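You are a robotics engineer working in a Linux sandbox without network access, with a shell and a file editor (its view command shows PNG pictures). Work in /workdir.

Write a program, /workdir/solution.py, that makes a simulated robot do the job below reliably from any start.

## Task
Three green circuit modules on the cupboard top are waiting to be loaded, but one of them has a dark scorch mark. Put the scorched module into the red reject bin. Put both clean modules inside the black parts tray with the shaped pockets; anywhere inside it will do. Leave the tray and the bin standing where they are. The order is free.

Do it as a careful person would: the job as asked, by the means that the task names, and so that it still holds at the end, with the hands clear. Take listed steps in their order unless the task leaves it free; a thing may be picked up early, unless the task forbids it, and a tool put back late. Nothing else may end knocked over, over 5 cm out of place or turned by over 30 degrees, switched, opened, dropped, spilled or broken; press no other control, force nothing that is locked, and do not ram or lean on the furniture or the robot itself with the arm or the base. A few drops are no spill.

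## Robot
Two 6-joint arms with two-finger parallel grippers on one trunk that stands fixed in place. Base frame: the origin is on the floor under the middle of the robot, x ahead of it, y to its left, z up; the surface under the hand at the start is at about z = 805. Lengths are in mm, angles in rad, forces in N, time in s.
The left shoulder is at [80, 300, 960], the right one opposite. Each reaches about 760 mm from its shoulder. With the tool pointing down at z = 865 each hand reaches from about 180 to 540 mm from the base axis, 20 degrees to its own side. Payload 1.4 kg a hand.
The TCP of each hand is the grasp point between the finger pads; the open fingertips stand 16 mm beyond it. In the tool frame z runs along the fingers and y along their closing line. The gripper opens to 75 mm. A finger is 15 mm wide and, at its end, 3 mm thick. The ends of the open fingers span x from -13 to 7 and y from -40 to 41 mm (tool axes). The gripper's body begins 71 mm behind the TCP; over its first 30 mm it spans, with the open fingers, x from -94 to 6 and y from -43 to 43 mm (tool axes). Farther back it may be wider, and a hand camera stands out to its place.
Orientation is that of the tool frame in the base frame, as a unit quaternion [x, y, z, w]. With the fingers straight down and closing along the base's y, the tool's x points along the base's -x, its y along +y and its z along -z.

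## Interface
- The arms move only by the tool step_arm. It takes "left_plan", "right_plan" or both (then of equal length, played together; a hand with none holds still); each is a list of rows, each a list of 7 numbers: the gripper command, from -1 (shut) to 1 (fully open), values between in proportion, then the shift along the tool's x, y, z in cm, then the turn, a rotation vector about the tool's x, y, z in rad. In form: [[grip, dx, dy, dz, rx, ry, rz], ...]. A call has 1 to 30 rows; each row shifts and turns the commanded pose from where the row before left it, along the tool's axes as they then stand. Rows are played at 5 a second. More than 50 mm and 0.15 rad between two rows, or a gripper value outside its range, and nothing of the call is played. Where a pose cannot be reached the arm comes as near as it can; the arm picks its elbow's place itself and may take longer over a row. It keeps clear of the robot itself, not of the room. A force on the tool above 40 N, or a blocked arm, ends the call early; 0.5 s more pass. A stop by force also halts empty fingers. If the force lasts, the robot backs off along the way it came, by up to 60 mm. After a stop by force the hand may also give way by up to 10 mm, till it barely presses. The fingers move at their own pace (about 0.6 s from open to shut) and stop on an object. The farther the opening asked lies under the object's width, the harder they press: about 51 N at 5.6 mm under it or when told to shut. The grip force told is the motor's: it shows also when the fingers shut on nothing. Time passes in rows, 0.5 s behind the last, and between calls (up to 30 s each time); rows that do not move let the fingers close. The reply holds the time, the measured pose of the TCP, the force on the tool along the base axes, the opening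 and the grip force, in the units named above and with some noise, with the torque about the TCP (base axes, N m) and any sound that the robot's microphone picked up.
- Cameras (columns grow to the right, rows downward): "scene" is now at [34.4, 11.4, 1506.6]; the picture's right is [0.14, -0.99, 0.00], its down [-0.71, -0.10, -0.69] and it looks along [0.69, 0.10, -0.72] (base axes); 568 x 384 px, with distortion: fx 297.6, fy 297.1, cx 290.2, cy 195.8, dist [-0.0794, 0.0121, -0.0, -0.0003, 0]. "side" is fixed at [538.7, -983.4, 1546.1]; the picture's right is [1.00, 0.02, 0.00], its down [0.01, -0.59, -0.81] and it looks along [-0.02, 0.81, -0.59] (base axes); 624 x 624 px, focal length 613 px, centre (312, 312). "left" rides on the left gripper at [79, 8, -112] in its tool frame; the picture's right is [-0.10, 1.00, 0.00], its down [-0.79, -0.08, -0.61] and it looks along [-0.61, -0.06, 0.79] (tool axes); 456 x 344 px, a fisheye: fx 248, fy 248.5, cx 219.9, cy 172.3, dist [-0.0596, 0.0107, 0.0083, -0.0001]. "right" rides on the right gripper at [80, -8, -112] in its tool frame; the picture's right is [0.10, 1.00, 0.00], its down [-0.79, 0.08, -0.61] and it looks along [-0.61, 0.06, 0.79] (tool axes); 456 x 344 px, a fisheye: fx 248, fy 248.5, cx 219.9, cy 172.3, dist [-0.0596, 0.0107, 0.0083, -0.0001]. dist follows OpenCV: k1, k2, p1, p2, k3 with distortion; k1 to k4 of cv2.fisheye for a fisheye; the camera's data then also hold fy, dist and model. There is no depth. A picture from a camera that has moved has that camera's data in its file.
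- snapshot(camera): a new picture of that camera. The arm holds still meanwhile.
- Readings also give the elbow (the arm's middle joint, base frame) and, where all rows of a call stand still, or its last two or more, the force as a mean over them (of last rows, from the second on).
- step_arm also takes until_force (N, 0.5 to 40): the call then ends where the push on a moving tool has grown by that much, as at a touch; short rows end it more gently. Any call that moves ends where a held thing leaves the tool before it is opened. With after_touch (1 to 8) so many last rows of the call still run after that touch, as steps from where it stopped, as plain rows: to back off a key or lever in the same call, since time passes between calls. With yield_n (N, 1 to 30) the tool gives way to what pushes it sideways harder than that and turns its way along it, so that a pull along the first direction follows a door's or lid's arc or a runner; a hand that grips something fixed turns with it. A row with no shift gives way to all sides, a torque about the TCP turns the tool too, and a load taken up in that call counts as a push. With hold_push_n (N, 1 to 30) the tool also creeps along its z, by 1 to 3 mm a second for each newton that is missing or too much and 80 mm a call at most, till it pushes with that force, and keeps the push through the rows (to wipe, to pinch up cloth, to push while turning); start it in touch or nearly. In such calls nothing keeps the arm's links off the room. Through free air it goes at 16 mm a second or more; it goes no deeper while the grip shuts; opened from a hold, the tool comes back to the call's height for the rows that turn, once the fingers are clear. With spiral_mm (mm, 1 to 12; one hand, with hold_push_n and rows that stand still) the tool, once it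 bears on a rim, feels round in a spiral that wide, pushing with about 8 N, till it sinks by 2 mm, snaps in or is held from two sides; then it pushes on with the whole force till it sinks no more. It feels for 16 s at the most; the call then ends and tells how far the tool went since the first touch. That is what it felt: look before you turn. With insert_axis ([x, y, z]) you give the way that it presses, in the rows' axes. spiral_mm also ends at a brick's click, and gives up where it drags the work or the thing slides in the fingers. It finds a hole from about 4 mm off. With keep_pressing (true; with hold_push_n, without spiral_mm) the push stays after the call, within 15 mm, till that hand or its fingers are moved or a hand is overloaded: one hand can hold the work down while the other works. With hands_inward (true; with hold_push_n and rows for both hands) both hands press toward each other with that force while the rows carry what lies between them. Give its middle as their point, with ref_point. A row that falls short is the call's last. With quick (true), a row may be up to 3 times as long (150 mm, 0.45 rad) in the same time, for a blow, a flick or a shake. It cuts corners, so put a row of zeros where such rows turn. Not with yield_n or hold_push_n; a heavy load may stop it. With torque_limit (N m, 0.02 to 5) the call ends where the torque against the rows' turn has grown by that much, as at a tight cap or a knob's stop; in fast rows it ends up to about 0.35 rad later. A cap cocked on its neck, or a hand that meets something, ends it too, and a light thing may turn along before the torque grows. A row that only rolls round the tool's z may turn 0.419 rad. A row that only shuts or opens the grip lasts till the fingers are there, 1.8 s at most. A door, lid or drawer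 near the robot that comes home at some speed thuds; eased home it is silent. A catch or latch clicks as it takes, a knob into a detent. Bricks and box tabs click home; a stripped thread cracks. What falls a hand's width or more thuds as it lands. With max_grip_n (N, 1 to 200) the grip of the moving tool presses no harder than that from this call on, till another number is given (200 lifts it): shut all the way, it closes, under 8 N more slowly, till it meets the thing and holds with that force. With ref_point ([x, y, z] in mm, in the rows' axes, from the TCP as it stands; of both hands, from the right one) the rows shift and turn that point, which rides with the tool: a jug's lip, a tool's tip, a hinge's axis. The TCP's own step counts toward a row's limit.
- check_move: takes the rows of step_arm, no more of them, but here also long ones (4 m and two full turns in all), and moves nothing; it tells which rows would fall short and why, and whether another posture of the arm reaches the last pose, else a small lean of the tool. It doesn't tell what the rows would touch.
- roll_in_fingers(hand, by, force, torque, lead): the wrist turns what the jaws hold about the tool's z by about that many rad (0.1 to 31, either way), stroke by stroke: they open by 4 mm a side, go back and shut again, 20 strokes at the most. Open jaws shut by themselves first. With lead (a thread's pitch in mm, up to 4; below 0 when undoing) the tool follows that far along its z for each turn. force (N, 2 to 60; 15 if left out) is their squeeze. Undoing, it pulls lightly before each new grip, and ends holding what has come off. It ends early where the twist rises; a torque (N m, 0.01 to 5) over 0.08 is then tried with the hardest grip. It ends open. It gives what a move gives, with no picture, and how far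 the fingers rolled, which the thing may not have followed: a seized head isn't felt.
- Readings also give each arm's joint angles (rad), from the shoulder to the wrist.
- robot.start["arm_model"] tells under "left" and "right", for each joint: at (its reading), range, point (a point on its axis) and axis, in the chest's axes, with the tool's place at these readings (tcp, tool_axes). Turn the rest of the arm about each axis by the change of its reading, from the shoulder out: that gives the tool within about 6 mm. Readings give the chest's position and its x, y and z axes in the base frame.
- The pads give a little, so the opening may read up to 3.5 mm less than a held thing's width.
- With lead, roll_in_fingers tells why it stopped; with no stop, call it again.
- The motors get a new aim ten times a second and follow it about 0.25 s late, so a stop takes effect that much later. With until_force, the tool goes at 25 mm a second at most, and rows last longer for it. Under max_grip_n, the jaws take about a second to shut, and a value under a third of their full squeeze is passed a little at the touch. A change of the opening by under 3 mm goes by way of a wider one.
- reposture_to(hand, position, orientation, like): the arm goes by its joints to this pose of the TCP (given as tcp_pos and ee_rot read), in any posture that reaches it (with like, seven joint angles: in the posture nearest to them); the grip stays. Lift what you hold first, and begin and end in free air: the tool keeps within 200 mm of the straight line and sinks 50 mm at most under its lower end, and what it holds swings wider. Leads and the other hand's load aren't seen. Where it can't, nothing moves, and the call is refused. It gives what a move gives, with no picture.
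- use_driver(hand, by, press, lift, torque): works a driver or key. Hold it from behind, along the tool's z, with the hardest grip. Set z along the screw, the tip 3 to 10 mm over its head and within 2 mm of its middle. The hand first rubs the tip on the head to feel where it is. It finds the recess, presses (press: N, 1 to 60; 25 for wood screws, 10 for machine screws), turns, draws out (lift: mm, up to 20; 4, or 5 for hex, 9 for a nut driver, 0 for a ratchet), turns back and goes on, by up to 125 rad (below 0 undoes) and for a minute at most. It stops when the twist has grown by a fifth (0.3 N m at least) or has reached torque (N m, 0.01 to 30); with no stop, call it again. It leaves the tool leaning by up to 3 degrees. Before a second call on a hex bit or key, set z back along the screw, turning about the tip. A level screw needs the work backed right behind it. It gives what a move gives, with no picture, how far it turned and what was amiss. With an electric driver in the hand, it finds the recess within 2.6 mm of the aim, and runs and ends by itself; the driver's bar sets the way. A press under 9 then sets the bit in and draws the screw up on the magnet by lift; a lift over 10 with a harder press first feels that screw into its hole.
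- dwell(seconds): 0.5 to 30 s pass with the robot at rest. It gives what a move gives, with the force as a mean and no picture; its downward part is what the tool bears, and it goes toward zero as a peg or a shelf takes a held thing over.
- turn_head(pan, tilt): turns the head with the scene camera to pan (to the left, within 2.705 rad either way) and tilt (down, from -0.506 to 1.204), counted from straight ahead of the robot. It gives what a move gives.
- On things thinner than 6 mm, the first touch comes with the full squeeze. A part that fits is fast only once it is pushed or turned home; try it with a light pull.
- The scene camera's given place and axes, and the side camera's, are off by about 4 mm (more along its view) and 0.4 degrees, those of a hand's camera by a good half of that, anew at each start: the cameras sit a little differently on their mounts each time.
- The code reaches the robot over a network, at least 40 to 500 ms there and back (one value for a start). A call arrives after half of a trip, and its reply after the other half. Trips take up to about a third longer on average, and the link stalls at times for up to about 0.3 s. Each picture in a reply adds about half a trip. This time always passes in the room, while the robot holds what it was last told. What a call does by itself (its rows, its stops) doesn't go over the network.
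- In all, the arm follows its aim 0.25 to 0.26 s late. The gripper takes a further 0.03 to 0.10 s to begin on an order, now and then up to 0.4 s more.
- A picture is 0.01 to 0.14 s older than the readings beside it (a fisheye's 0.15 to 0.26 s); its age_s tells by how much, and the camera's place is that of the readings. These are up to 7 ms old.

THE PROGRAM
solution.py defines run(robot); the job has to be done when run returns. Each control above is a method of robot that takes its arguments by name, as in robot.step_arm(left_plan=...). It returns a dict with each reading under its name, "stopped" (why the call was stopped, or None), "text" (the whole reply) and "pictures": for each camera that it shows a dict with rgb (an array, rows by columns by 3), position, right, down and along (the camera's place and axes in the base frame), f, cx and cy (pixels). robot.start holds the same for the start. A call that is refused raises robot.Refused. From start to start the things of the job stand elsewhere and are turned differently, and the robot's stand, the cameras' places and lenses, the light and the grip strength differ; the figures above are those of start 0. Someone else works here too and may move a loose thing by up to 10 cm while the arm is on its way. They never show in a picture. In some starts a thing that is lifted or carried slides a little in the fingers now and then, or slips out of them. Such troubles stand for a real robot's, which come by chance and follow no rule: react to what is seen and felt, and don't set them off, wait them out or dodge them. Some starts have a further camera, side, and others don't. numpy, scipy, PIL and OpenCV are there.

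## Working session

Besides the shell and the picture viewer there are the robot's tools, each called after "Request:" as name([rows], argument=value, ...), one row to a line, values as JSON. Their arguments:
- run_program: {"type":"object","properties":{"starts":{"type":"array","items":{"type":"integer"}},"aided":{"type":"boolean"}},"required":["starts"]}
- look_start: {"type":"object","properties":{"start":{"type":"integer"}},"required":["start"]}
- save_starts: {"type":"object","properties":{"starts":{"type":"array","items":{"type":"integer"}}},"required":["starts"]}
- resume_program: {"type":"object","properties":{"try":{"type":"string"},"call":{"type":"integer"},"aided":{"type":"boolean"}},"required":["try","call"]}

Start 0 reads:
time: 0.0
left_tcp_pos: [302.3, 298.1, 888.6]
left_ee_rot: [0.005, 1.0, -0.003, -0.006]
left_contact_force: [-0.2, -0.1, -0.3]
left_torque: [0.03, 0.03, 0.01]
left_width: 74.6
left_gripper_force: 0.1
left_joint angles: [0.005, 0.133, 0.0, 2.056, 0.965, 1.566, -0.005]
left_elbow: [114.6, 299.1, 1219.5]
right_tcp_pos: [395.7, -300.0, 884.3]
right_ee_rot: [-0.004, 1.0, -0.004, -0.003]
right_contact_force: [-0.2, -0.1, -0.4]
right_torque: [-0.06, 0.01, 0.0]
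right_width: 75.0
right_gripper_force: 0.0
right_joint angles: [0.003, 0.469, 0.0, 1.628, 1.051, 1.578, -0.005]
right_elbow: [202.5, -297.5, 1196.2]
chest position: [-0.1, 0.2, 959.9]
chest axes: [[1.0, 0.0, 0.0], [0.0, 1.0, 0.0], [0.0, 0.0, 1.0]]
head pan, tilt: [0.141, 0.805]
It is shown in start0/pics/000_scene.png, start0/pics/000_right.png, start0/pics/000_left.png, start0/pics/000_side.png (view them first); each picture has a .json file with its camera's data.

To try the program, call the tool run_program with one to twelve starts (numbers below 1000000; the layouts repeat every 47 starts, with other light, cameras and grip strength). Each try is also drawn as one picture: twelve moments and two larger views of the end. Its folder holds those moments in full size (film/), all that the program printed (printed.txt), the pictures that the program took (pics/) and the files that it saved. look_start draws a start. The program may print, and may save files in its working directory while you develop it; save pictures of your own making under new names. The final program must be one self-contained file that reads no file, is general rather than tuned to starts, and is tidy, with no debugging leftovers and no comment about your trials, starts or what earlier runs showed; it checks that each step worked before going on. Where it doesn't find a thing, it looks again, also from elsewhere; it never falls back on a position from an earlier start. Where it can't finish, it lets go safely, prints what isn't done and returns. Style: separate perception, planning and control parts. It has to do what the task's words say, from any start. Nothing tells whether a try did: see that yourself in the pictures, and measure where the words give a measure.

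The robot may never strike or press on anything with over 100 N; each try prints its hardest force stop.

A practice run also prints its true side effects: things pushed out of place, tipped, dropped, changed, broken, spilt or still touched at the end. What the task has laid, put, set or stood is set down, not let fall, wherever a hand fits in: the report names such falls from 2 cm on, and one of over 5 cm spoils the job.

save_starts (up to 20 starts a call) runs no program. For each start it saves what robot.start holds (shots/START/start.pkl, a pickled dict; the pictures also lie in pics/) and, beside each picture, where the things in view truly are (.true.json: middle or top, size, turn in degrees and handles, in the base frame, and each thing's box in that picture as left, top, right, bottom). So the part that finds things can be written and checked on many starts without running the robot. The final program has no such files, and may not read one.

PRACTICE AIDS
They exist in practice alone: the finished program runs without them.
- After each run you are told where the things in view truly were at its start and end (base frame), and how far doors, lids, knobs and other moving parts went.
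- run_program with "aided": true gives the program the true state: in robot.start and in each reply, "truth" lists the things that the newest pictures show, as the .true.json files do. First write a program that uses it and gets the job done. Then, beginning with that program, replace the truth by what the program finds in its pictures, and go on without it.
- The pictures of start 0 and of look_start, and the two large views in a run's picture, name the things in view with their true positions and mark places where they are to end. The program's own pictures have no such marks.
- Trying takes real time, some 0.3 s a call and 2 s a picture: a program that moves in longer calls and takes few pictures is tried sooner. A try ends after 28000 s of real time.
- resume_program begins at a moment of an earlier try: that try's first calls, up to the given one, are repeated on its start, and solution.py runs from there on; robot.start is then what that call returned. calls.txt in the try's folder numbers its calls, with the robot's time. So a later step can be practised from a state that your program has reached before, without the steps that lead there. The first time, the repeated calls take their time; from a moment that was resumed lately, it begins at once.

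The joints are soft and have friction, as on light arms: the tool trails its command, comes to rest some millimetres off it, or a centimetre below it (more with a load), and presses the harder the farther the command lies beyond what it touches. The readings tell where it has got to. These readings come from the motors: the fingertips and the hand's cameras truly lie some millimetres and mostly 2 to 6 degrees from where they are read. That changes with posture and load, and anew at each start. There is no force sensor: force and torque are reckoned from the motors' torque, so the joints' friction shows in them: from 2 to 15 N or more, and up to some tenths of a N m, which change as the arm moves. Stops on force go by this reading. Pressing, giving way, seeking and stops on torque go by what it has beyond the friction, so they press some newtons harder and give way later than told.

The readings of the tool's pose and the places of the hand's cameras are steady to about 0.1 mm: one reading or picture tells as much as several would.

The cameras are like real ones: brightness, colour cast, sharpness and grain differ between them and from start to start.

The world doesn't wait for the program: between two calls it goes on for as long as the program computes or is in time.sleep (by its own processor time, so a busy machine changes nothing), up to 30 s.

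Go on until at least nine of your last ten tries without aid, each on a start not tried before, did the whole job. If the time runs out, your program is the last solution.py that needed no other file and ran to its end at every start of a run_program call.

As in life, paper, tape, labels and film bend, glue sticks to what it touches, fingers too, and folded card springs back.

```bash
cd /workdir; ls -laR . | head -50; cat start0/pics/*.json; nproc; python3 -c "import cv2, scipy, numpy; print(cv2.__version__, scipy.__version__, numpy.__version__)"; python3 --version
```

```text
.:
total 16
drwxr-xr-x  4 agent agent 4096 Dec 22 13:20 .
drwxr-xr-x 22 root  root  4096 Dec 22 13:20 ..
drwxr-xr-x  2 agent agent 4096 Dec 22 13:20 pics
drwxr-xr-x  3 agent agent 4096 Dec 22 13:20 start0

./pics:
total 8
drwxr-xr-x 2 agent agent 4096 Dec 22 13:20 .
drwxr-xr-x 4 agent agent 4096 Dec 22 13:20 ..

./start0:
total 12
drwxr-xr-x 3 agent agent 4096 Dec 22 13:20 .
drwxr-xr-x 4 agent agent 4096 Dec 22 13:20 ..
drwxr-xr-x 2 agent agent 4096 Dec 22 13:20 pics

./start0/pics:
total 1120
drwxr-xr-x 2 agent agent   4096 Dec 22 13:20 .
drwxr-xr-x 3 agent agent   4096 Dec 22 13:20 ..
-rw-r--r-- 1 agent agent    275 Jan  1  1970 000_left.json
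-rw-r--r-- 1 agent agent 186607 Jan  1  1970 000_left.png
-rw-r--r-- 1 agent agent    272 Jan  1  1970 000_right.json
-rw-r--r-- 1 agent agent 186642 Jan  1  1970 000_right.png
-rw-r--r-- 1 agent agent    270 Jan  1  1970 000_scene.json
-rw-r--r-- 1 agent agent 260008 Jan  1  1970 000_scene.png
-rw-r--r-- 1 agent agent    196 Jan  1  1970 000_side.json
-rw-r--r-- 1 agent agent 480727 Jan  1  1970 000_side.png
{"position": [224.4, 306.9, 1002.1], "right": [0.1081, 0.9941, -0.0076], "down": [0.7944, -0.0817, 0.6019], "along": [0.5977, -0.0711, -0.7986], "f": 248.0, "cx": 219.9, "cy": 172.3, "fy": 248.5, "dist": [-0.0596, 0.0107, 0.0083, -0.0001], "model": "fisheye", "age_s": 0.225}{"position": [316.3, -307.7, 997.5], "right": [-0.1059, 0.9943, -0.0064], "down": [0.7911, 0.0883, 0.6053], "along": [0.6024, 0.0591, -0.796], "f": 248.0, "cx": 219.9, "cy": 172.3, "fy": 248.5, "dist": [-0.0596, 0.0107, 0.0083, -0.0001], "model": "fisheye", "age_s": 0.19}{"position": [34.4, 11.4, 1506.6], "right": [0.1407, -0.9901, 0.0], "down": [-0.7135, -0.1014, -0.6932], "along": [0.6864, 0.0975, -0.7207], "f": 297.6, "cx": 290.2, "cy": 195.8, "fy": 297.1, "dist": [-0.0794, 0.0121, -0.0, -0.0003, 0], "model": "radial", "age_s": 0.04}{"position": [538.7, -983.4, 1546.1], "right": [0.9998, 0.0201, 0.0], "down": [0.0119, -0.5894, -0.8077], "along": [-0.0163, 0.8076, -0.5896], "f": 612.6, "cx": 312.0, "cy": 312.0, "age_s": 0.042}2
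4.12.0 1.16.1 2.3.5
Python 3.13.15
```

View /workdir/start0/pics/000_scene.png

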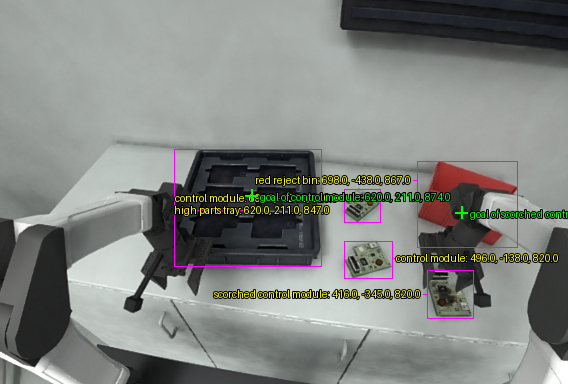

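View /workdir/start0/pics/000_right.png

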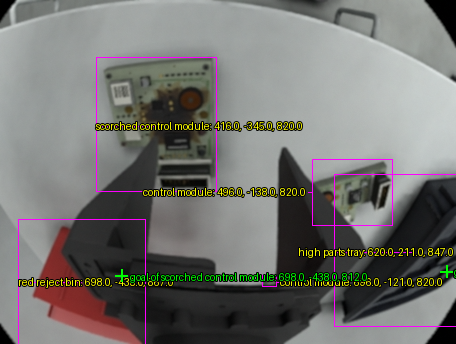

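View /workdir/start0/pics/000_left.png

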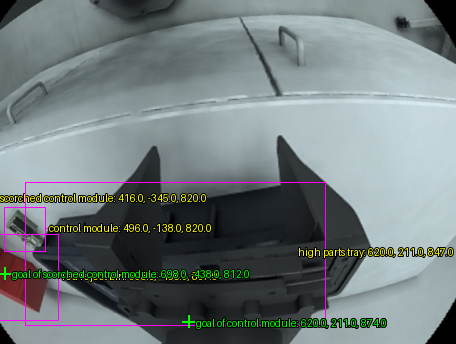

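View /workdir/start0/pics/000_side.png

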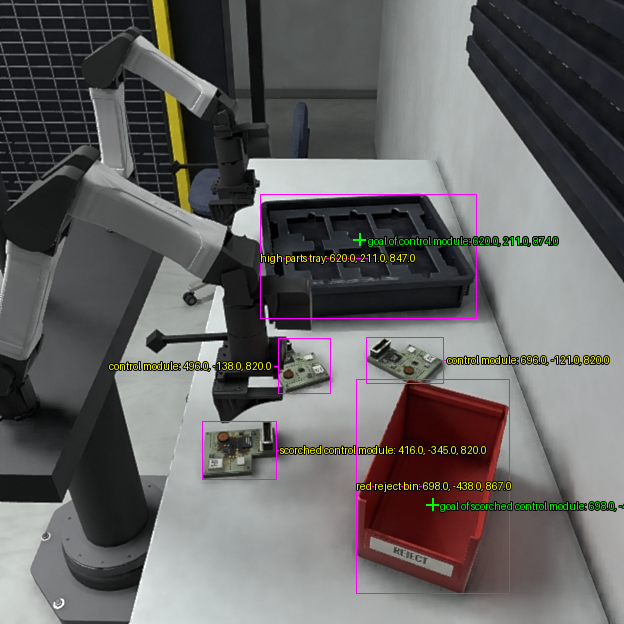

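Request:
save_starts(starts=[0,1,2,3,4,5,6,7,8,9,10,11,12,13,14,15,16,17,18,19])

```text
shots/0: start.pkl, pics/000_scene.true.json, pics/000_right.true.json, pics/000_left.true.json, pics/000_side.true.json
shots/1: start.pkl, pics/000_scene.true.json, pics/000_right.true.json, pics/000_left.true.json, pics/000_side.true.json
shots/2: start.pkl, pics/000_scene.true.json, pics/000_right.true.json, pics/000_left.true.json, pics/000_side.true.json
shots/3: start.pkl, pics/000_scene.true.json, pics/000_right.true.json, pics/000_left.true.json, pics/000_side.true.json
shots/4: start.pkl, pics/000_scene.true.json, pics/000_right.true.json, pics/000_left.true.json, pics/000_side.true.json
shots/5: start.pkl, pics/000_scene.true.json, pics/000_right.true.json, pics/000_left.true.json, pics/000_side.true.json
shots/6: start.pkl, pics/000_scene.true.json, pics/000_right.true.json, pics/000_left.true.json, pics/000_side.true.json
shots/7: start.pkl, pics/000_scene.true.json, pics/000_right.true.json, pics/000_left.true.json, pics/000_side.true.json
shots/8: start.pkl, pics/000_scene.true.json, pics/000_right.true.json, pics/000_left.true.json, pics/000_side.true.json
shots/9: start.pkl, pics/000_scene.true.json, pics/000_right.true.json, pics/000_left.true.json, pics/000_side.true.json
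shots/10: start.pkl, pics/000_scene.true.json, pics/000_right.true.json, pics/000_left.true.json, pics/000_side.true.json
shots/11: start.pkl, pics/000_scene.true.json, pics/000_right.true.json, pics/000_left.true.json, pics/000_side.true.json
shots/12: start.pkl, pics/000_scene.true.json, pics/000_right.true.json, pics/000_left.true.json, pics/000_side.true.json
shots/13: start.pkl, pics/000_scene.true.json, pics/000_right.true.json, pics/000_left.true.json, pics/000_side.true.json
shots/14: start.pkl, pics/000_scene.true.json, pics/000_right.true.json, pics/000_left.true.json, pics/000_side.true.json
shots/15: start.pkl, pics/000_scene.true.json, pics/000_right.true.json, pics/000_left.true.json, pics/000_side.true.json
shots/16: start.pkl, pics/000_scene.true.json, pics/000_right.true.json, pics/000_left.true.json, pics/000_side.true.json
shots/17: start.pkl, pics/000_scene.true.json, pics/000_right.true.json, pics/000_left.true.json, pics/000_side.true.json
shots/18: start.pkl, pics/000_scene.true.json, pics/000_right.true.json, pics/000_left.true.json, pics/000_side.true.json
shots/19: start.pkl, pics/000_scene.true.json, pics/000_right.true.json, pics/000_left.true.json, pics/000_side.true.json
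```

```bash
cd /workdir; ls -R shots/0; cat shots/0/pics/000_scene.true.json; echo; cat shots/0/pics/000_side.true.json; python3 -c "
import pickle, numpy as np
d=pickle.load(open('shots/0/start.pkl','rb'))
for k,v in d.items():
    if k=='pictures':
        for c,p in v.items():
            print(c,{a:(b.shape if isinstance(b,np.ndarray) and b.ndim>1 else b) for a,b in p.items()})
    else: print(k,repr(v))
"
```

```text
shots/0:
pics
start.pkl

shots/0/pics:
000_left.json
000_left.png
000_left.true.json
000_right.json
000_right.png
000_right.true.json
000_scene.json
000_scene.png
000_scene.true.json
000_side.json
000_side.png
000_side.true.json
{"time_s": 0.0, "things": [{"name": "scorched control module", "centre": [416.0, -345.0, 820.0], "size": [86.0, 112.0, 30.0], "yaw": -84.0, "tilt": 0, "foot_top_z": [805.0, 835.0], "box": [427, 270, 473, 318]}, {"name": "red reject bin", "centre": [698.0, -438.0, 867.0], "size": [150.0, 235.0, 125.0], "yaw": -21.0, "tilt": 0, "foot_top_z": [805.0, 930.0], "handles": [[656.0, -545.0, 870.0]], "box": [417, 161, 517, 247]}, {"name": "control module", "centre": [496.0, -138.0, 820.0], "size": [86.0, 112.0, 30.0], "yaw": 25.0, "tilt": 0, "foot_top_z": [805.0, 835.0], "box": [344, 241, 392, 278]}, {"name": "high parts tray", "centre": [620.0, 211.0, 847.0], "size": [420.0, 400.0, 84.0], "yaw": -173.0, "tilt": 0, "foot_top_z": [805.0, 889.0], "box": [174, 149, 321, 266]}, {"name": "control module", "centre": [696.0, -121.0, 820.0], "size": [86.0, 112.0, 30.0], "yaw": 50.0, "tilt": 0, "foot_top_z": [805.0, 835.0], "box": [344, 189, 380, 222]}]}
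{"time_s": 0.0, "things": [{"name": "scorched control module", "centre": [416.0, -345.0, 820.0], "size": [86.0, 112.0, 30.0], "yaw": -84.0, "tilt": 0, "foot_top_z": [805.0, 835.0], "box": [202, 421, 276, 479]}, {"name": "red reject bin", "centre": [698.0, -438.0, 867.0], "size": [150.0, 235.0, 125.0], "yaw": -21.0, "tilt": 0, "foot_top_z": [805.0, 930.0], "handles": [[656.0, -545.0, 870.0]], "box": [356, 379, 509, 593]}, {"name": "control module", "centre": [496.0, -138.0, 820.0], "size": [86.0, 112.0, 30.0], "yaw": 25.0, "tilt": 0, "foot_top_z": [805.0, 835.0], "box": [278, 338, 330, 393]}, {"name": "high parts tray", "centre": [620.0, 211.0, 847.0], "size": [420.0, 400.0, 84.0], "yaw": -173.0, "tilt": 0, "foot_top_z": [805.0, 889.0], "box": [260, 194, 476, 318]}, {"name": "control module", "centre": [696.0, -121.0, 820.0], "size": [86.0, 112.0, 30.0], "yaw": 50.0, "tilt": 0, "foot_top_z": [805.0, 835.0], "box": [366, 337, 443, 383]}]}stopped None
text 'time: 0.0\nleft_tcp_pos: [302.3, 298.1, 888.6]\nleft_ee_rot: [0.005, 1.0, -0.003, -0.006]\nleft_contact_force: [-0.2, -0.1, -0.3]\nleft_torque: [0.03, 0.03, 0.01]\nleft_width: 74.6\nleft_gripper_force: 0.1\nleft_joint angles: [0.005, 0.133, 0.0, 2.056, 0.965, 1.566, -0.005]\nleft_elbow: [114.6, 299.1, 1219.5]\nright_tcp_pos: [395.7, -300.0, 884.3]\nright_ee_rot: [-0.004, 1.0, -0.004, -0.003]\nright_contact_force: [-0.2, -0.1, -0.4]\nright_torque: [-0.06, 0.01, 0.0]\nright_width: 75.0\nright_gripper_force: 0.0\nright_joint angles: [0.003, 0.469, 0.0, 1.628, 1.051, 1.578, -0.005]\nright_elbow: [202.5, -297.5, 1196.2]\nchest position: [-0.1, 0.2, 959.9]\nchest axes: [[1.0, 0.0, 0.0], [0.0, 1.0, 0.0], [0.0, 0.0, 1.0]]\nhead pan, tilt: [0.141, 0.805]'
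time 0.0
left_tcp_pos [302.3, 298.1, 888.6]
left_ee_rot [0.005, 1.0, -0.003, -0.006]
left_contact_force [-0.2, -0.1, -0.3]
left_torque [0.03, 0.03, 0.01]
left_width 74.6
left_gripper_force 0.1
left_joint angles [0.005, 0.133, 0.0, 2.056, 0.965, 1.566, -0.005]
left_elbow [114.6, 299.1, 1219.5]
right_tcp_pos [395.7, -300.0, 884.3]
right_ee_rot [-0.004, 1.0, -0.004, -0.003]
right_contact_force [-0.2, -0.1, -0.4]
right_torque [-0.06, 0.01, 0.0]
right_width 75.0
right_gripper_force 0.0
right_joint angles [0.003, 0.469, 0.0, 1.628, 1.051, 1.578, -0.005]
right_elbow [202.5, -297.5, 1196.2]
chest position [-0.1, 0.2, 959.9]
chest axes [[1.0, 0.0, 0.0], [0.0, 1.0, 0.0], [0.0, 0.0, 1.0]]
head pan, tilt [0.141, 0.805]
scene {'position': array([  34.4,   11.4, 1506.6]), 'right': array([ 0.1407, -0.9901,  0.    ]), 'down': array([-0.7135, -0.1014, -0.6932]), 'along': array([ 0.6864,  0.0975, -0.7207]), 'f': 297.6, 'cx': 290.2, 'cy': 195.8, 'fy': 297.1, 'dist': array([-0.0794,  0.0121, -0.    , -0.0003,  0.    ]), 'model': 'radial', 'age_s': 0.04, 'rgb': (384, 568, 3)}
right {'position': array([ 316.3, -307.7,  997.5]), 'right': array([-0.1059,  0.9943, -0.0064]), 'down': array([0.7911, 0.0883, 0.6053]), 'along': array([ 0.6024,  0.0591, -0.796 ]), 'f': 248.0, 'cx': 219.9, 'cy': 172.3, 'fy': 248.5, 'dist': array([-0.0596,  0.0107,  0.0083, -0.0001]), 'model': 'fisheye', 'age_s': 0.19, 'rgb': (344, 456, 3)}
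left {'position': array([ 224.4,  306.9, 1002.1]), 'right': array([ 0.1081,  0.9941, -0.0076]), 'down': array([ 0.7944, -0.0817,  0.6019]), 'along': array([ 0.5977, -0.0711, -0.7986]), 'f': 248.0, 'cx': 219.9, 'cy': 172.3, 'fy': 248.5, 'dist': array([-0.0596,  0.0107,  0.0083, -0.0001]), 'model': 'fisheye', 'age_s': 0.225, 'rgb': (344, 456, 3)}
side {'position': array([ 538.7, -983.4, 1546.1]), 'right': array([0.9998, 0.0201, 0.    ]), 'down': array([ 0.0119, -0.5894, -0.8077]), 'along': array([-0.0163,  0.8076, -0.5896]), 'f': 612.6, 'cx': 312.0, 'cy': 312.0, 'age_s': 0.042, 'rgb': (624, 624, 3)}
arm_model {'left': {'at': [0.00541, 0.13282, 0.0, 2.05652, 0.96499, 1.56504, -0.00471], 'range': [[-2.58309, 3.01942], [-1.53589, 2.05949], [0.0, 0.0], [0.03491, 3.05433], [-1.53589, 1.53589], [0.03491, 3.10669], [-2.05949, 2.05949]], 'point': [[60.0, 300.0, -40.9], [80.0, 299.9, 0.0], [80.0, 299.9, 0.0], [114.9, 299.7, 261.7], [349.3, 298.4, 168.5], [387.9, 298.2, 94.0], [347.9, 298.2, 59.2]], 'axis': [[0.0, 0.0, -1.0], [0.0055, 1.0, 0.0], [0.0, 0.0, 0.0], [0.0055, 1.0, 0.0], [0.0055, 1.0, 0.0], [0.9999, -0.0055, -0.0127], [0.0128, 0.0058, 0.9999]], 'slides': [False, False, False, False, False, False, False], 'tcp': [302.3, 297.9, -71.2], 'tool_axes': [[-0.9999, 0.0101, 0.0127], [0.0101, 0.9999, -0.0059], [-0.0128, -0.0058, -0.9999]]}, 'right': {'at': [0.00419, 0.46914, 0.0, 1.62822, 1.05069, 1.57813, -0.00471], 'range': [[-2.58309, 3.01942], [-1.53589, 2.05949], [0.0, 0.0], [0.03491, 3.05433], [-1.53589, 1.53589], [0.03491, 3.10669], [-2.05949, 2.05949]], 'point': [[60.0, -300.0, -40.9], [80.0, -299.9, 0.0], [80.0, -299.9, 0.0], [199.4, -299.4, 235.5], [441.3, -298.4, 164.2], [480.4, -298.2, 90.0], [440.6, -298.7, 54.9]], 'axis': [[0.0, 0.0, 1.0], [-0.0042, 1.0, 0.0], [0.0, 0.0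, 0.0], [-0.0042, 1.0, 0.0], [-0.0042, 1.0, 0.0], [-1.0, -0.0042, 0.0065], [-0.0065, -0.0074, -1.0]], 'slides': [False, False, False, False, False, False, False], 'tcp': [395.8, -300.0, -75.8], 'tool_axes': [[-0.9999, -0.0089, 0.0065], [-0.0089, 0.9999, -0.0073], [-0.0065, -0.0074, -1.0]]}}
```

Request:
save_starts(starts=[20,21,22,23,24,25,26,27,28,29,30,31,32,33])

```text
shots/20: start.pkl, pics/000_scene.true.json, pics/000_right.true.json, pics/000_left.true.json, pics/000_side.true.json
shots/21: start.pkl, pics/000_scene.true.json, pics/000_right.true.json, pics/000_left.true.json, pics/000_side.true.json
shots/22: start.pkl, pics/000_scene.true.json, pics/000_right.true.json, pics/000_left.true.json, pics/000_side.true.json
shots/23: start.pkl, pics/000_scene.true.json, pics/000_right.true.json, pics/000_left.true.json, pics/000_side.true.json
shots/24: start.pkl, pics/000_scene.true.json, pics/000_right.true.json, pics/000_left.true.json, pics/000_side.true.json
shots/25: start.pkl, pics/000_scene.true.json, pics/000_right.true.json, pics/000_left.true.json, pics/000_side.true.json
shots/26: start.pkl, pics/000_scene.true.json, pics/000_right.true.json, pics/000_left.true.json, pics/000_side.true.json
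shots/27: start.pkl, pics/000_scene.true.json, pics/000_right.true.json, pics/000_left.true.json, pics/000_side.true.json
shots/28: start.pkl, pics/000_scene.true.json, pics/000_right.true.json, pics/000_left.true.json, pics/000_side.true.json
shots/29: start.pkl, pics/000_scene.true.json, pics/000_right.true.json, pics/000_left.true.json, pics/000_side.true.json
shots/30: start.pkl, pics/000_scene.true.json, pics/000_right.true.json, pics/000_left.true.json, pics/000_side.true.json
shots/31: start.pkl, pics/000_scene.true.json, pics/000_right.true.json, pics/000_left.true.json, pics/000_side.true.json
shots/32: start.pkl, pics/000_scene.true.json, pics/000_right.true.json, pics/000_left.true.json, pics/000_side.true.json
shots/33: start.pkl, pics/000_scene.true.json, pics/000_right.true.json, pics/000_left.true.json, pics/000_side.true.json
```

```bash
cd /workdir; mkdir -p dev view; cat > dev/common.py <<'E'
import pickle, json, glob, os, numpy as np
def load(s):
    d=pickle.load(open(f'/workdir/shots/{s}/start.pkl','rb'))
    th={}
    for f in glob.glob(f'/workdir/shots/{s}/pics/*.true.json'):
        for t in json.load(open(f))['things']:
            th[(t['name'],tuple(t['centre']))]=t
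    return d,sorted(th.values(),key=lambda t:t['name'])
def starts():
    return sorted(int(x) for x in os.listdir('/workdir/shots'))
E
cd dev; python3 -c "
from common import *
for s in starts():
    d,th=load(s)
    print(s, list(d['pictures']), d['head pan, tilt'], d['chest position'], d['left_tcp_pos'], d['right_tcp_pos'], d['pictures']['scene']['rgb'].shape,d['pictures']['scene']['f'])
    for t in th: print('    ',t['name'],t['centre'],t['size'],t['yaw'],t['foot_top_z'])
"
```

```text
0 ['scene', 'right', 'left', 'side'] [0.141, 0.805] [-0.1, 0.2, 959.9] [302.3, 298.1, 888.6] [395.7, -300.0, 884.3] (384, 568, 3) 297.6
     control module [496.0, -138.0, 820.0] [86.0, 112.0, 30.0] 25.0 [805.0, 835.0]
     control module [696.0, -121.0, 820.0] [86.0, 112.0, 30.0] 50.0 [805.0, 835.0]
     high parts tray [620.0, 211.0, 847.0] [420.0, 400.0, 84.0] -173.0 [805.0, 889.0]
     red reject bin [698.0, -438.0, 867.0] [150.0, 235.0, 125.0] -21.0 [805.0, 930.0]
     scorched control module [416.0, -345.0, 820.0] [86.0, 112.0, 30.0] -84.0 [805.0, 835.0]
1 ['scene', 'right', 'left', 'side'] [0.178, 0.899] [0.2, 0.0, 959.9] [381.1, 410.4, 887.0] [397.7, -301.2, 884.3] (384, 568, 3) 275.2
     control module [439.0, -167.0, 820.0] [86.0, 112.0, 30.0] 5.0 [805.0, 835.0]
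     control module [610.0, -160.0, 820.0] [86.0, 112.0, 30.0] -90.0 [805.0, 835.0]
     high parts tray [569.0, 224.0, 847.0] [420.0, 400.0, 84.0] -132.0 [805.0, 889.0]
     red reject bin [676.0, -305.0, 867.0] [150.0, 235.0, 125.0] -96.0 [805.0, 930.0]
     scorched control module [419.0, -331.0, 820.0] [86.0, 112.0, 30.0] 139.0 [805.0, 835.0]
2 ['scene', 'right', 'left', 'side'] [0.367, 1.005] [-0.0, -0.1, 960.1] [306.2, 300.3, 884.8] [397.6, -300.4, 884.4] (384, 568, 3) 311.4
     control module [347.0, 31.0, 820.0] [86.0, 112.0, 30.0] 6.0 [805.0, 835.0]
     control module [526.0, 23.0, 820.0] [86.0, 112.0, 30.0] -68.0 [805.0, 835.0]
     high parts tray [566.0, 347.0, 847.0] [420.0, 400.0, 84.0] -98.0 [805.0, 889.0]
     red reject bin [738.0, -220.0, 867.0] [150.0, 235.0, 125.0] 177.0 [805.0, 930.0]
     scorched control module [404.0, -129.0, 820.0] [86.0, 112.0, 30.0] -54.0 [805.0, 835.0]
3 ['scene', 'right', 'left', 'side'] [0.311, 0.789] [-0.0, 0.0, 960.2] [306.2, 298.8, 884.5] [399.1, -302.2, 884.3] (384, 568, 3) 276.2
     control module [399.0, 119.0, 820.0] [86.0, 112.0, 30.0] 178.0 [805.0, 835.0]
     control module [601.0, 67.0, 820.0] [86.0, 112.0, 30.0] -156.0 [805.0, 835.0]
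     high parts tray [602.0, 461.0, 847.0] [420.0, 400.0, 84.0] -16.0 [805.0, 889.0]
     red reject bin [806.0, -152.0, 867.0] [150.0, 235.0, 125.0] -29.0 [805.0, 930.0]
     scorched control module [411.0, -102.0, 820.0] [86.0, 112.0, 30.0] 72.0 [805.0, 835.0]
4 ['scene', 'right', 'left', 'side'] [0.042, 0.794] [-0.1, 0.1, 960.0] [303.6, 300.4, 888.0] [252.3, -598.4, 887.3] (384, 568, 3) 310.3
     control module [468.0, -227.0, 820.0] [86.0, 112.0, 30.0] -122.0 [805.0, 835.0]
     control module [684.0, -138.0, 820.0] [86.0, 112.0, 30.0] 118.0 [805.0, 835.0]
     high parts tray [609.0, 213.0, 847.0] [420.0, 400.0, 84.0] -97.0 [805.0, 889.0]
     red reject bin [802.0, -375.0, 867.0] [150.0, 235.0, 125.0] 25.0 [805.0, 930.0]
     scorched control module [446.0, -392.0, 820.0] [86.0, 112.0, 30.0] -137.0 [805.0, 835.0]
5 ['scene', 'right', 'left', 'side'] [-0.105, 0.934] [-0.1, -0.0, 960.0] [305.9, 300.0, 885.0] [235.7, -607.9, 881.1] (384, 568, 3) 264.8
     control module [465.0, -221.0, 820.0] [86.0, 112.0, 30.0] 101.0 [805.0, 835.0]
     control module [710.0, -168.0, 820.0] [86.0, 112.0, 30.0] 98.0 [805.0, 835.0]
     high parts tray [601.0, 161.0, 847.0] [420.0, 400.0, 84.0] -21.0 [805.0, 889.0]
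     red reject bin [778.0, -421.0, 867.0] [150.0, 235.0, 125.0] 135.0 [805.0, 930.0]
     scorched control module [429.0, -434.0, 820.0] [86.0, 112.0, 30.0] -8.0 [805.0, 835.0]
6 ['scene', 'right', 'left', 'side'] [-0.003, 1.028] [0.1, -0.0, 959.9] [305.2, 299.7, 884.6] [397.1, -300.1, 884.1] (384, 568, 3) 274.7
     control module [371.0, 113.0, 820.0] [86.0, 112.0, 30.0] 12.0 [805.0, 835.0]
     control module [639.0, 87.0, 820.0] [86.0, 112.0, 30.0] 177.0 [805.0, 835.0]
     high parts tray [577.0, 448.0, 847.0] [420.0, 400.0, 84.0] 90.0 [805.0, 889.0]
     red reject bin [716.0, -147.0, 867.0] [150.0, 235.0, 125.0] 72.0 [805.0, 930.0]
     scorched control module [377.0, -40.0, 820.0] [86.0, 112.0, 30.0] 109.0 [805.0, 835.0]
7 ['scene', 'right', 'left', 'side'] [0.145, 0.997] [0.0, 0.1, 960.0] [393.7, 300.0, 890.9] [398.2, -297.1, 884.4] (384, 568, 3) 329.8
     control module [431.0, 59.0, 820.0] [86.0, 112.0, 30.0] 77.0 [805.0, 835.0]
     control module [683.0, 69.0, 820.0] [86.0, 112.0, 30.0] 44.0 [805.0, 835.0]
     high parts tray [681.0, 482.0, 847.0] [420.0, 400.0, 84.0] -85.0 [805.0, 889.0]
     red reject bin [662.0, -183.0, 867.0] [150.0, 235.0, 125.0] 156.0 [805.0, 930.0]
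     scorched control module [461.0, -116.0, 820.0] [86.0, 112.0, 30.0] 93.0 [805.0, 835.0]
8 ['scene', 'right', 'left', 'side'] [0.166, 0.953] [0.0, 0.1, 960.0] [301.9, 300.2, 888.1] [300.3, -563.0, 886.9] (384, 568, 3) 295.9
     control module [408.0, -10.0, 820.0] [86.0, 112.0, 30.0] 172.0 [805.0, 835.0]
     control module [718.0, -27.0, 820.0] [86.0, 112.0, 30.0] 87.0 [805.0, 835.0]
     high parts tray [567.0, 316.0, 847.0] [420.0, 400.0, 84.0] 82.0 [805.0, 889.0]
     red reject bin [761.0, -318.0, 867.0] [150.0, 235.0, 125.0] -3.0 [805.0, 930.0]
     scorched control module [457.0, -308.0, 820.0] [86.0, 112.0, 30.0] 66.0 [805.0, 835.0]
9 ['scene', 'right', 'left', 'side'] [0.108, 0.86] [0.1, -0.0, 959.8] [398.6, 299.5, 885.3] [397.8, -303.2, 884.3] (384, 568, 3) 259.4
     control module [400.0, -35.0, 820.0] [86.0, 112.0, 30.0] 170.0 [805.0, 835.0]
     control module [553.0, -36.0, 820.0] [86.0, 112.0, 30.0] -62.0 [805.0, 835.0]
     high parts tray [662.0, 340.0, 847.0] [420.0, 400.0, 84.0] 1.0 [805.0, 889.0]
     red reject bin [627.0, -319.0, 867.0] [150.0, 235.0, 125.0] 14.0 [805.0, 930.0]
     scorched control module [375.0, -248.0, 820.0] [86.0, 112.0, 30.0] 130.0 [805.0, 835.0]
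10 ['scene', 'right', 'left', 'side'] [-0.002, 0.73] [-0.0, -0.1, 959.9] [306.7, 300.9, 885.3] [397.4, -298.0, 884.5] (384, 568, 3) 279.7
     control module [504.0, 54.0, 820.0] [86.0, 112.0, 30.0] -4.0 [805.0, 835.0]
     control module [644.0, 22.0, 820.0] [86.0, 112.0, 30.0] -150.0 [805.0, 835.0]
     high parts tray [612.0, 375.0, 847.0] [420.0, 400.0, 84.0] -176.0 [805.0, 889.0]
     red reject bin [713.0, -316.0, 867.0] [150.0, 235.0, 125.0] 103.0 [805.0, 930.0]
     scorched control module [482.0, -192.0, 820.0] [86.0, 112.0, 30.0] 149.0 [805.0, 835.0]
11 ['scene', 'right', 'left', 'side'] [0.297, 0.977] [0.1, -0.1, 959.9] [307.1, 297.7, 884.6] [396.2, -299.0, 884.1] (384, 568, 3) 297.5
     control module [427.0, 97.0, 820.0] [86.0, 112.0, 30.0] 104.0 [805.0, 835.0]
     control module [649.0, 66.0, 820.0] [86.0, 112.0, 30.0] 133.0 [805.0, 835.0]
     high parts tray [594.0, 465.0, 847.0] [420.0, 400.0, 84.0] -120.0 [805.0, 889.0]
     red reject bin [630.0, -145.0, 867.0] [150.0, 235.0, 125.0] 4.0 [805.0, 930.0]
     scorched control module [406.0, -24.0, 820.0] [86.0, 112.0, 30.0] -80.0 [805.0, 835.0]
12 ['scene', 'right', 'left', 'side'] [0.302, 0.948] [-0.0, 0.1, 960.1] [303.2, 302.5, 886.6] [398.3, -303.3, 884.4] (384, 568, 3) 294.9
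     control module [456.0, 39.0, 820.0] [86.0, 112.0, 30.0] 147.0 [805.0, 835.0]
     control module [693.0, -1.0, 820.0] [86.0, 112.0, 30.0] -165.0 [805.0, 835.0]
     high parts tray [595.0, 413.0, 847.0] [420.0, 400.0, 84.0] 40.0 [805.0, 889.0]
     red reject bin [695.0, -226.0, 867.0] [150.0, 235.0, 125.0] -168.0 [805.0, 930.0]
     scorched control module [383.0, -136.0, 820.0] [86.0, 112.0, 30.0] 93.0 [805.0, 835.0]
13 ['scene', 'right', 'left', 'side'] [0.29, 1.045] [-0.0, -0.0, 959.9] [397.9, 299.1, 886.1] [399.5, -300.1, 886.3] (384, 568, 3) 310.8
     control module [356.0, 80.0, 820.0] [86.0, 112.0, 30.0] -81.0 [805.0, 835.0]
     control module [606.0, 113.0, 820.0] [86.0, 112.0, 30.0] -59.0 [805.0, 835.0]
     high parts tray [600.0, 505.0, 847.0] [420.0, 400.0, 84.0] 120.0 [805.0, 889.0]
     red reject bin [716.0, -123.0, 867.0] [150.0, 235.0, 125.0] 9.0 [805.0, 930.0]
     scorched control module [407.0, -98.0, 820.0] [86.0, 112.0, 30.0] -162.0 [805.0, 835.0]
14 ['scene', 'right', 'left', 'side'] [0.391, 0.888] [0.0, -0.1, 959.8] [306.9, 299.8, 885.0] [397.6, -297.4, 884.4] (384, 568, 3) 265.6
     control module [388.0, 106.0, 820.0] [86.0, 112.0, 30.0] 85.0 [805.0, 835.0]
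     control module [560.0, 52.0, 820.0] [86.0, 112.0, 30.0] 20.0 [805.0, 835.0]
     high parts tray [627.0, 383.0, 847.0] [420.0, 400.0, 84.0] 1.0 [805.0, 889.0]
     red reject bin [775.0, -77.0, 867.0] [150.0, 235.0, 125.0] -152.0 [805.0, 930.0]
     scorched control module [424.0, -122.0, 820.0] [86.0, 112.0, 30.0] -80.0 [805.0, 835.0]
15 ['scene', 'right', 'left', 'side'] [-0.077, 1.019] [-0.1, -0.2, 960.0] [307.9, 299.7, 885.1] [397.5, -303.1, 884.1] (384, 568, 3) 264.6
     control module [369.0, -120.0, 820.0] [86.0, 112.0, 30.0] -110.0 [805.0, 835.0]
     control module [569.0, -161.0, 820.0] [86.0, 112.0, 30.0] 57.0 [805.0, 835.0]
     high parts tray [597.0, 214.0, 847.0] [420.0, 400.0, 84.0] -89.0 [805.0, 889.0]
     red reject bin [549.0, -469.0, 867.0] [150.0, 235.0, 125.0] -88.0 [805.0, 930.0]
     scorched control module [391.0, -288.0, 820.0] [86.0, 112.0, 30.0] 54.0 [805.0, 835.0]
16 ['scene', 'right', 'left', 'side'] [0.192, 1.126] [-0.0, 0.0, 960.2] [298.9, 245.7, 884.4] [397.2, -299.9, 884.5] (384, 568, 3) 277.0
     control module [386.0, -183.0, 820.0] [86.0, 112.0, 30.0] 178.0 [805.0, 835.0]
     control module [646.0, -111.0, 820.0] [86.0, 112.0, 30.0] 77.0 [805.0, 835.0]
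     high parts tray [545.0, 297.0, 847.0] [420.0, 400.0, 84.0] -67.0 [805.0, 889.0]
     red reject bin [636.0, -318.0, 867.0] [150.0, 235.0, 125.0] 23.0 [805.0, 930.0]
     scorched control module [382.0, -316.0, 820.0] [86.0, 112.0, 30.0] 73.0 [805.0, 835.0]
17 ['scene', 'right', 'left', 'side'] [-0.01, 0.967] [0.2, 0.0, 959.9] [309.4, 302.3, 886.3] [194.0, -625.0, 881.9] (384, 568, 3) 294.4
     control module [411.0, -321.0, 820.0] [86.0, 112.0, 30.0] 65.0 [805.0, 835.0]
     control module [641.0, -274.0, 820.0] [86.0, 112.0, 30.0] -95.0 [805.0, 835.0]
     high parts tray [543.0, 145.0, 847.0] [420.0, 400.0, 84.0] 52.0 [805.0, 889.0]
     red reject bin [680.0, -501.0, 867.0] [150.0, 235.0, 125.0] -108.0 [805.0, 930.0]
     scorched control module [418.0, -467.0, 820.0] [86.0, 112.0, 30.0] -149.0 [805.0, 835.0]
18 ['scene', 'right', 'left', 'side'] [0.03, 0.984] [0.1, 0.1, 960.1] [236.5, 462.8, 1034.3] [306.3, -299.2, 1033.4] (384, 568, 3) 280.2
     control module [406.0, -184.0, 820.0] [86.0, 112.0, 30.0] 6.0 [805.0, 835.0]
     control module [547.0, -89.0, 820.0] [86.0, 112.0, 30.0] 177.0 [805.0, 835.0]
     high parts tray [479.0, 208.0, 847.0] [420.0, 400.0, 84.0] -90.0 [805.0, 889.0]
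     red reject bin [682.0, -294.0, 867.0] [150.0, 235.0, 125.0] 177.0 [805.0, 930.0]
     scorched control module [399.0, -321.0, 820.0] [86.0, 112.0, 30.0] 3.0 [805.0, 835.0]
19 ['scene', 'right', 'left', 'side'] [0.171, 1.028] [0.0, 0.2, 959.9] [499.0, 299.0, 890.5] [398.1, -299.3, 884.4] (384, 568, 3) 268.4
     control module [437.0, -149.0, 820.0] [86.0, 112.0, 30.0] 121.0 [805.0, 835.0]
     control module [637.0, -158.0, 820.0] [86.0, 112.0, 30.0] -76.0 [805.0, 835.0]
     high parts tray [583.0, 282.0, 847.0] [420.0, 400.0, 84.0] -134.0 [805.0, 889.0]
     red reject bin [806.0, -372.0, 867.0] [150.0, 235.0, 125.0] -170.0 [805.0, 930.0]
     scorched control module [369.0, -381.0, 820.0] [86.0, 112.0, 30.0] -89.0 [805.0, 835.0]
20 ['scene', 'right', 'left', 'side'] [0.042, 0.85] [-0.1, 0.0, 960.1] [304.4, 299.9, 884.0] [226.3, -609.6, 882.2] (384, 568, 3) 319.1
     control module [453.0, -208.0, 820.0] [86.0, 112.0, 30.0] 126.0 [805.0, 835.0]
     control module [620.0, -224.0, 820.0] [86.0, 112.0, 30.0] 38.0 [805.0, 835.0]
     high parts tray [606.0, 215.0, 847.0] [420.0, 400.0, 84.0] 46.0 [805.0, 889.0]
     red reject bin [646.0, -470.0, 867.0] [150.0, 235.0, 125.0] -161.0 [805.0, 930.0]
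     scorched control module [463.0, -404.0, 820.0] [86.0, 112.0, 30.0] 157.0 [805.0, 835.0]
21 ['scene', 'right', 'left', 'side'] [0.152, 0.93] [0.1, 0.1, 959.6] [237.1, 463.1, 1034.5] [306.5, -302.0, 1033.4] (384, 568, 3) 263.7
     control module [412.0, 5.0, 820.0] [86.0, 112.0, 30.0] 13.0 [805.0, 835.0]
     control module [658.0, -2.0, 820.0] [86.0, 112.0, 30.0] -92.0 [805.0, 835.0]
     high parts tray [517.0, 371.0, 847.0] [420.0, 400.0, 84.0] 69.0 [805.0, 889.0]
     red reject bin [660.0, -184.0, 867.0] [150.0, 235.0, 125.0] 3.0 [805.0, 930.0]
     scorched control module [433.0, -142.0, 820.0] [86.0, 112.0, 30.0] 177.0 [805.0, 835.0]
22 ['scene', 'right', 'left', 'side'] [0.264, 1.042] [-0.0, 0.3, 960.0] [236.8, 462.6, 1034.4] [397.9, -299.6, 885.6] (384, 568, 3) 267.2
     control module [377.0, 105.0, 820.0] [86.0, 112.0, 30.0] -88.0 [805.0, 835.0]
     control module [633.0, 73.0, 820.0] [86.0, 112.0, 30.0] -2.0 [805.0, 835.0]
     high parts tray [537.0, 425.0, 847.0] [420.0, 400.0, 84.0] -107.0 [805.0, 889.0]
     red reject bin [678.0, -174.0, 867.0] [150.0, 235.0, 125.0] -161.0 [805.0, 930.0]
     scorched control module [363.0, -63.0, 820.0] [86.0, 112.0, 30.0] -85.0 [805.0, 835.0]
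23 ['scene', 'right', 'left', 'side'] [0.021, 0.932] [-0.1, -0.1, 960.1] [305.4, 300.5, 884.9] [398.5, -301.8, 884.4] (384, 568, 3) 253.1
     control module [449.0, -63.0, 820.0] [86.0, 112.0, 30.0] -88.0 [805.0, 835.0]
     control module [587.0, -49.0, 820.0] [86.0, 112.0, 30.0] 179.0 [805.0, 835.0]
     high parts tray [570.0, 258.0, 847.0] [420.0, 400.0, 84.0] 174.0 [805.0, 889.0]
     red reject bin [763.0, -243.0, 867.0] [150.0, 235.0, 125.0] 121.0 [805.0, 930.0]
     scorched control module [545.0, -234.0, 820.0] [86.0, 112.0, 30.0] -110.0 [805.0, 835.0]
24 ['scene', 'right', 'left', 'side'] [0.178, 1.03] [-0.0, 0.1, 960.1] [294.5, 378.7, 885.6] [398.0, -303.0, 884.5] (384, 568, 3) 262.0
     control module [312.0, -177.0, 820.0] [86.0, 112.0, 30.0] 170.0 [805.0, 835.0]
     control module [464.0, -154.0, 820.0] [86.0, 112.0, 30.0] -76.0 [805.0, 835.0]
     high parts tray [526.0, 211.0, 847.0] [420.0, 400.0, 84.0] -7.0 [805.0, 889.0]
     red reject bin [613.0, -379.0, 867.0] [150.0, 235.0, 125.0] 127.0 [805.0, 930.0]
     scorched control module [381.0, -380.0, 820.0] [86.0, 112.0, 30.0] -66.0 [805.0, 835.0]
25 ['scene', 'right', 'left', 'side'] [0.323, 1.096] [-0.0, 0.1, 960.0] [237.4, 462.1, 1034.6] [397.5, -300.6, 884.6] (384, 568, 3) 275.9
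     control module [479.0, -11.0, 820.0] [86.0, 112.0, 30.0] -153.0 [805.0, 835.0]
     control module [694.0, -7.0, 820.0] [86.0, 112.0, 30.0] -80.0 [805.0, 835.0]
     high parts tray [492.0, 360.0, 847.0] [420.0, 400.0, 84.0] -67.0 [805.0, 889.0]
     red reject bin [661.0, -200.0, 867.0] [150.0, 235.0, 125.0] -2.0 [805.0, 930.0]
     scorched control module [391.0, -174.0, 820.0] [86.0, 112.0, 30.0] 127.0 [805.0, 835.0]
26 ['scene', 'right', 'left', 'side'] [0.133, 1.012] [-0.1, -0.0, 960.1] [238.7, 461.5, 1034.1] [398.0, -303.0, 884.5] (384, 568, 3) 291.9
     control module [402.0, -143.0, 820.0] [86.0, 112.0, 30.0] -172.0 [805.0, 835.0]
     control module [636.0, -174.0, 820.0] [86.0, 112.0, 30.0] -68.0 [805.0, 835.0]
     high parts tray [504.0, 247.0, 847.0] [420.0, 400.0, 84.0] 96.0 [805.0, 889.0]
     red reject bin [634.0, -415.0, 867.0] [150.0, 235.0, 125.0] -49.0 [805.0, 930.0]
     scorched control module [383.0, -400.0, 820.0] [86.0, 112.0, 30.0] 82.0 [805.0, 835.0]
27 ['scene', 'right', 'left', 'side'] [0.188, 0.883] [-0.2, 0.2, 959.9] [305.1, 301.0, 885.4] [398.1, -303.1, 884.6] (384, 568, 3) 312.3
     control module [482.0, -126.0, 820.0] [86.0, 112.0, 30.0] -92.0 [805.0, 835.0]
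     control module [623.0, -91.0, 820.0] [86.0, 112.0, 30.0] 171.0 [805.0, 835.0]
     high parts tray [562.0, 244.0, 847.0] [420.0, 400.0, 84.0] -88.0 [805.0, 889.0]
     red reject bin [747.0, -351.0, 867.0] [150.0, 235.0, 125.0] -26.0 [805.0, 930.0]
     scorched control module [385.0, -267.0, 820.0] [86.0, 112.0, 30.0] -101.0 [805.0, 835.0]
28 ['scene', 'right', 'left', 'side'] [0.236, 1.126] [0.1, -0.0, 960.2] [397.2, 300.8, 885.4] [398.3, -300.2, 884.3] (384, 568, 3) 254.3
     control module [359.0, -93.0, 820.0] [86.0, 112.0, 30.0] -176.0 [805.0, 835.0]
     control module [633.0, -99.0, 820.0] [86.0, 112.0, 30.0] 9.0 [805.0, 835.0]
     high parts tray [506.0, 261.0, 847.0] [420.0, 400.0, 84.0] -20.0 [805.0, 889.0]
     red reject bin [677.0, -400.0, 867.0] [150.0, 235.0, 125.0] 65.0 [805.0, 930.0]
     scorched control module [434.0, -322.0, 820.0] [86.0, 112.0, 30.0] -47.0 [805.0, 835.0]
29 ['scene', 'right', 'left', 'side'] [0.003, 0.714] [0.1, 0.0, 959.8] [397.2, 301.0, 885.6] [397.6, -302.9, 884.6] (384, 568, 3) 256.7
     control module [523.0, -68.0, 820.0] [86.0, 112.0, 30.0] 1.0 [805.0, 835.0]
     control module [718.0, -85.0, 820.0] [86.0, 112.0, 30.0] -87.0 [805.0, 835.0]
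     high parts tray [708.0, 277.0, 847.0] [420.0, 400.0, 84.0] 171.0 [805.0, 889.0]
     red reject bin [743.0, -362.0, 867.0] [150.0, 235.0, 125.0] 86.0 [805.0, 930.0]
     scorched control module [450.0, -218.0, 820.0] [86.0, 112.0, 30.0] -145.0 [805.0, 835.0]
30 ['scene', 'right', 'left', 'side'] [0.024, 0.859] [-0.1, -0.0, 959.9] [303.6, 300.8, 884.8] [397.7, -300.9, 884.1] (384, 568, 3) 314.3
     control module [428.0, -32.0, 820.0] [86.0, 112.0, 30.0] -82.0 [805.0, 835.0]
     control module [566.0, -42.0, 820.0] [86.0, 112.0, 30.0] -164.0 [805.0, 835.0]
     high parts tray [617.0, 277.0, 847.0] [420.0, 400.0, 84.0] -88.0 [805.0, 889.0]
     red reject bin [759.0, -178.0, 867.0] [150.0, 235.0, 125.0] -160.0 [805.0, 930.0]
     scorched control module [398.0, -262.0, 820.0] [86.0, 112.0, 30.0] -36.0 [805.0, 835.0]
31 ['scene', 'right', 'left', 'side'] [0.318, 0.922] [-0.1, -0.0, 960.2] [247.8, 473.1, 1029.9] [396.7, -301.9, 884.5] (384, 568, 3) 320.7
     control module [525.0, 105.0, 820.0] [86.0, 112.0, 30.0] 60.0 [805.0, 835.0]
     control module [682.0, 25.0, 820.0] [86.0, 112.0, 30.0] 107.0 [805.0, 835.0]
     high parts tray [525.0, 396.0, 847.0] [420.0, 400.0, 84.0] -2.0 [805.0, 889.0]
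     red reject bin [745.0, -290.0, 867.0] [150.0, 235.0, 125.0] 12.0 [805.0, 930.0]
     scorched control module [438.0, -86.0, 820.0] [86.0, 112.0, 30.0] 175.0 [805.0, 835.0]
32 ['scene', 'right', 'left', 'side'] [0.314, 1.021] [-0.1, -0.3, 960.0] [497.2, 300.7, 884.1] [396.6, -299.4, 884.1] (384, 568, 3) 319.6
     control module [397.0, 156.0, 820.0] [86.0, 112.0, 30.0] -2.0 [805.0, 835.0]
     control module [655.0, 149.0, 820.0] [86.0, 112.0, 30.0] 174.0 [805.0, 835.0]
     high parts tray [538.0, 469.0, 847.0] [420.0, 400.0, 84.0] -9.0 [805.0, 889.0]
     red reject bin [702.0, -40.0, 867.0] [150.0, 235.0, 125.0] 92.0 [805.0, 930.0]
     scorched control module [391.0, -97.0, 820.0] [86.0, 112.0, 30.0] 120.0 [805.0, 835.0]
33 ['scene', 'right', 'left', 'side'] [0.213, 0.96] [0.3, -0.1, 960.1] [292.5, 375.9, 884.5] [397.4, -302.8, 884.5] (384, 568, 3) 312.7
     control module [369.0, -92.0, 820.0] [86.0, 112.0, 30.0] -72.0 [805.0, 835.0]
     control module [745.0, -96.0, 820.0] [86.0, 112.0, 30.0] -64.0 [805.0, 835.0]
     high parts tray [571.0, 319.0, 847.0] [420.0, 400.0, 84.0] 158.0 [805.0, 889.0]
     red reject bin [683.0, -329.0, 867.0] [150.0, 235.0, 125.0] -40.0 [805.0, 930.0]
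     scorched control module [467.0, -296.0, 820.0] [86.0, 112.0, 30.0] 74.0 [805.0, 835.0]
```

```bash
cd /workdir/dev; python3 -c "
from common import *
import cv2
ims=[]
for s in range(12):
    d,th=load(s)
    ims.append(d['pictures']['scene']['rgb'])
rows=[np.hstack(ims[i*3:i*3+3]) for i in range(4)]
cv2.imwrite('../view/scenes.png',np.vstack(rows)[:,:,::-1])
ims=[]
for s in [0,1,15,16,24,26,27,28,30]:
    d,th=load(s)
    ims.append(cv2.resize(d['pictures']['right']['rgb'],None,fx=1.4,fy=1.4,interpolation=cv2.INTER_CUBIC))
rows=[np.hstack(ims[i*3:i*3+3]) for i in range(3)]
cv2.imwrite('../view/rights.png',np.vstack(rows)[:,:,::-1])
"
```

```text
(no output)
```

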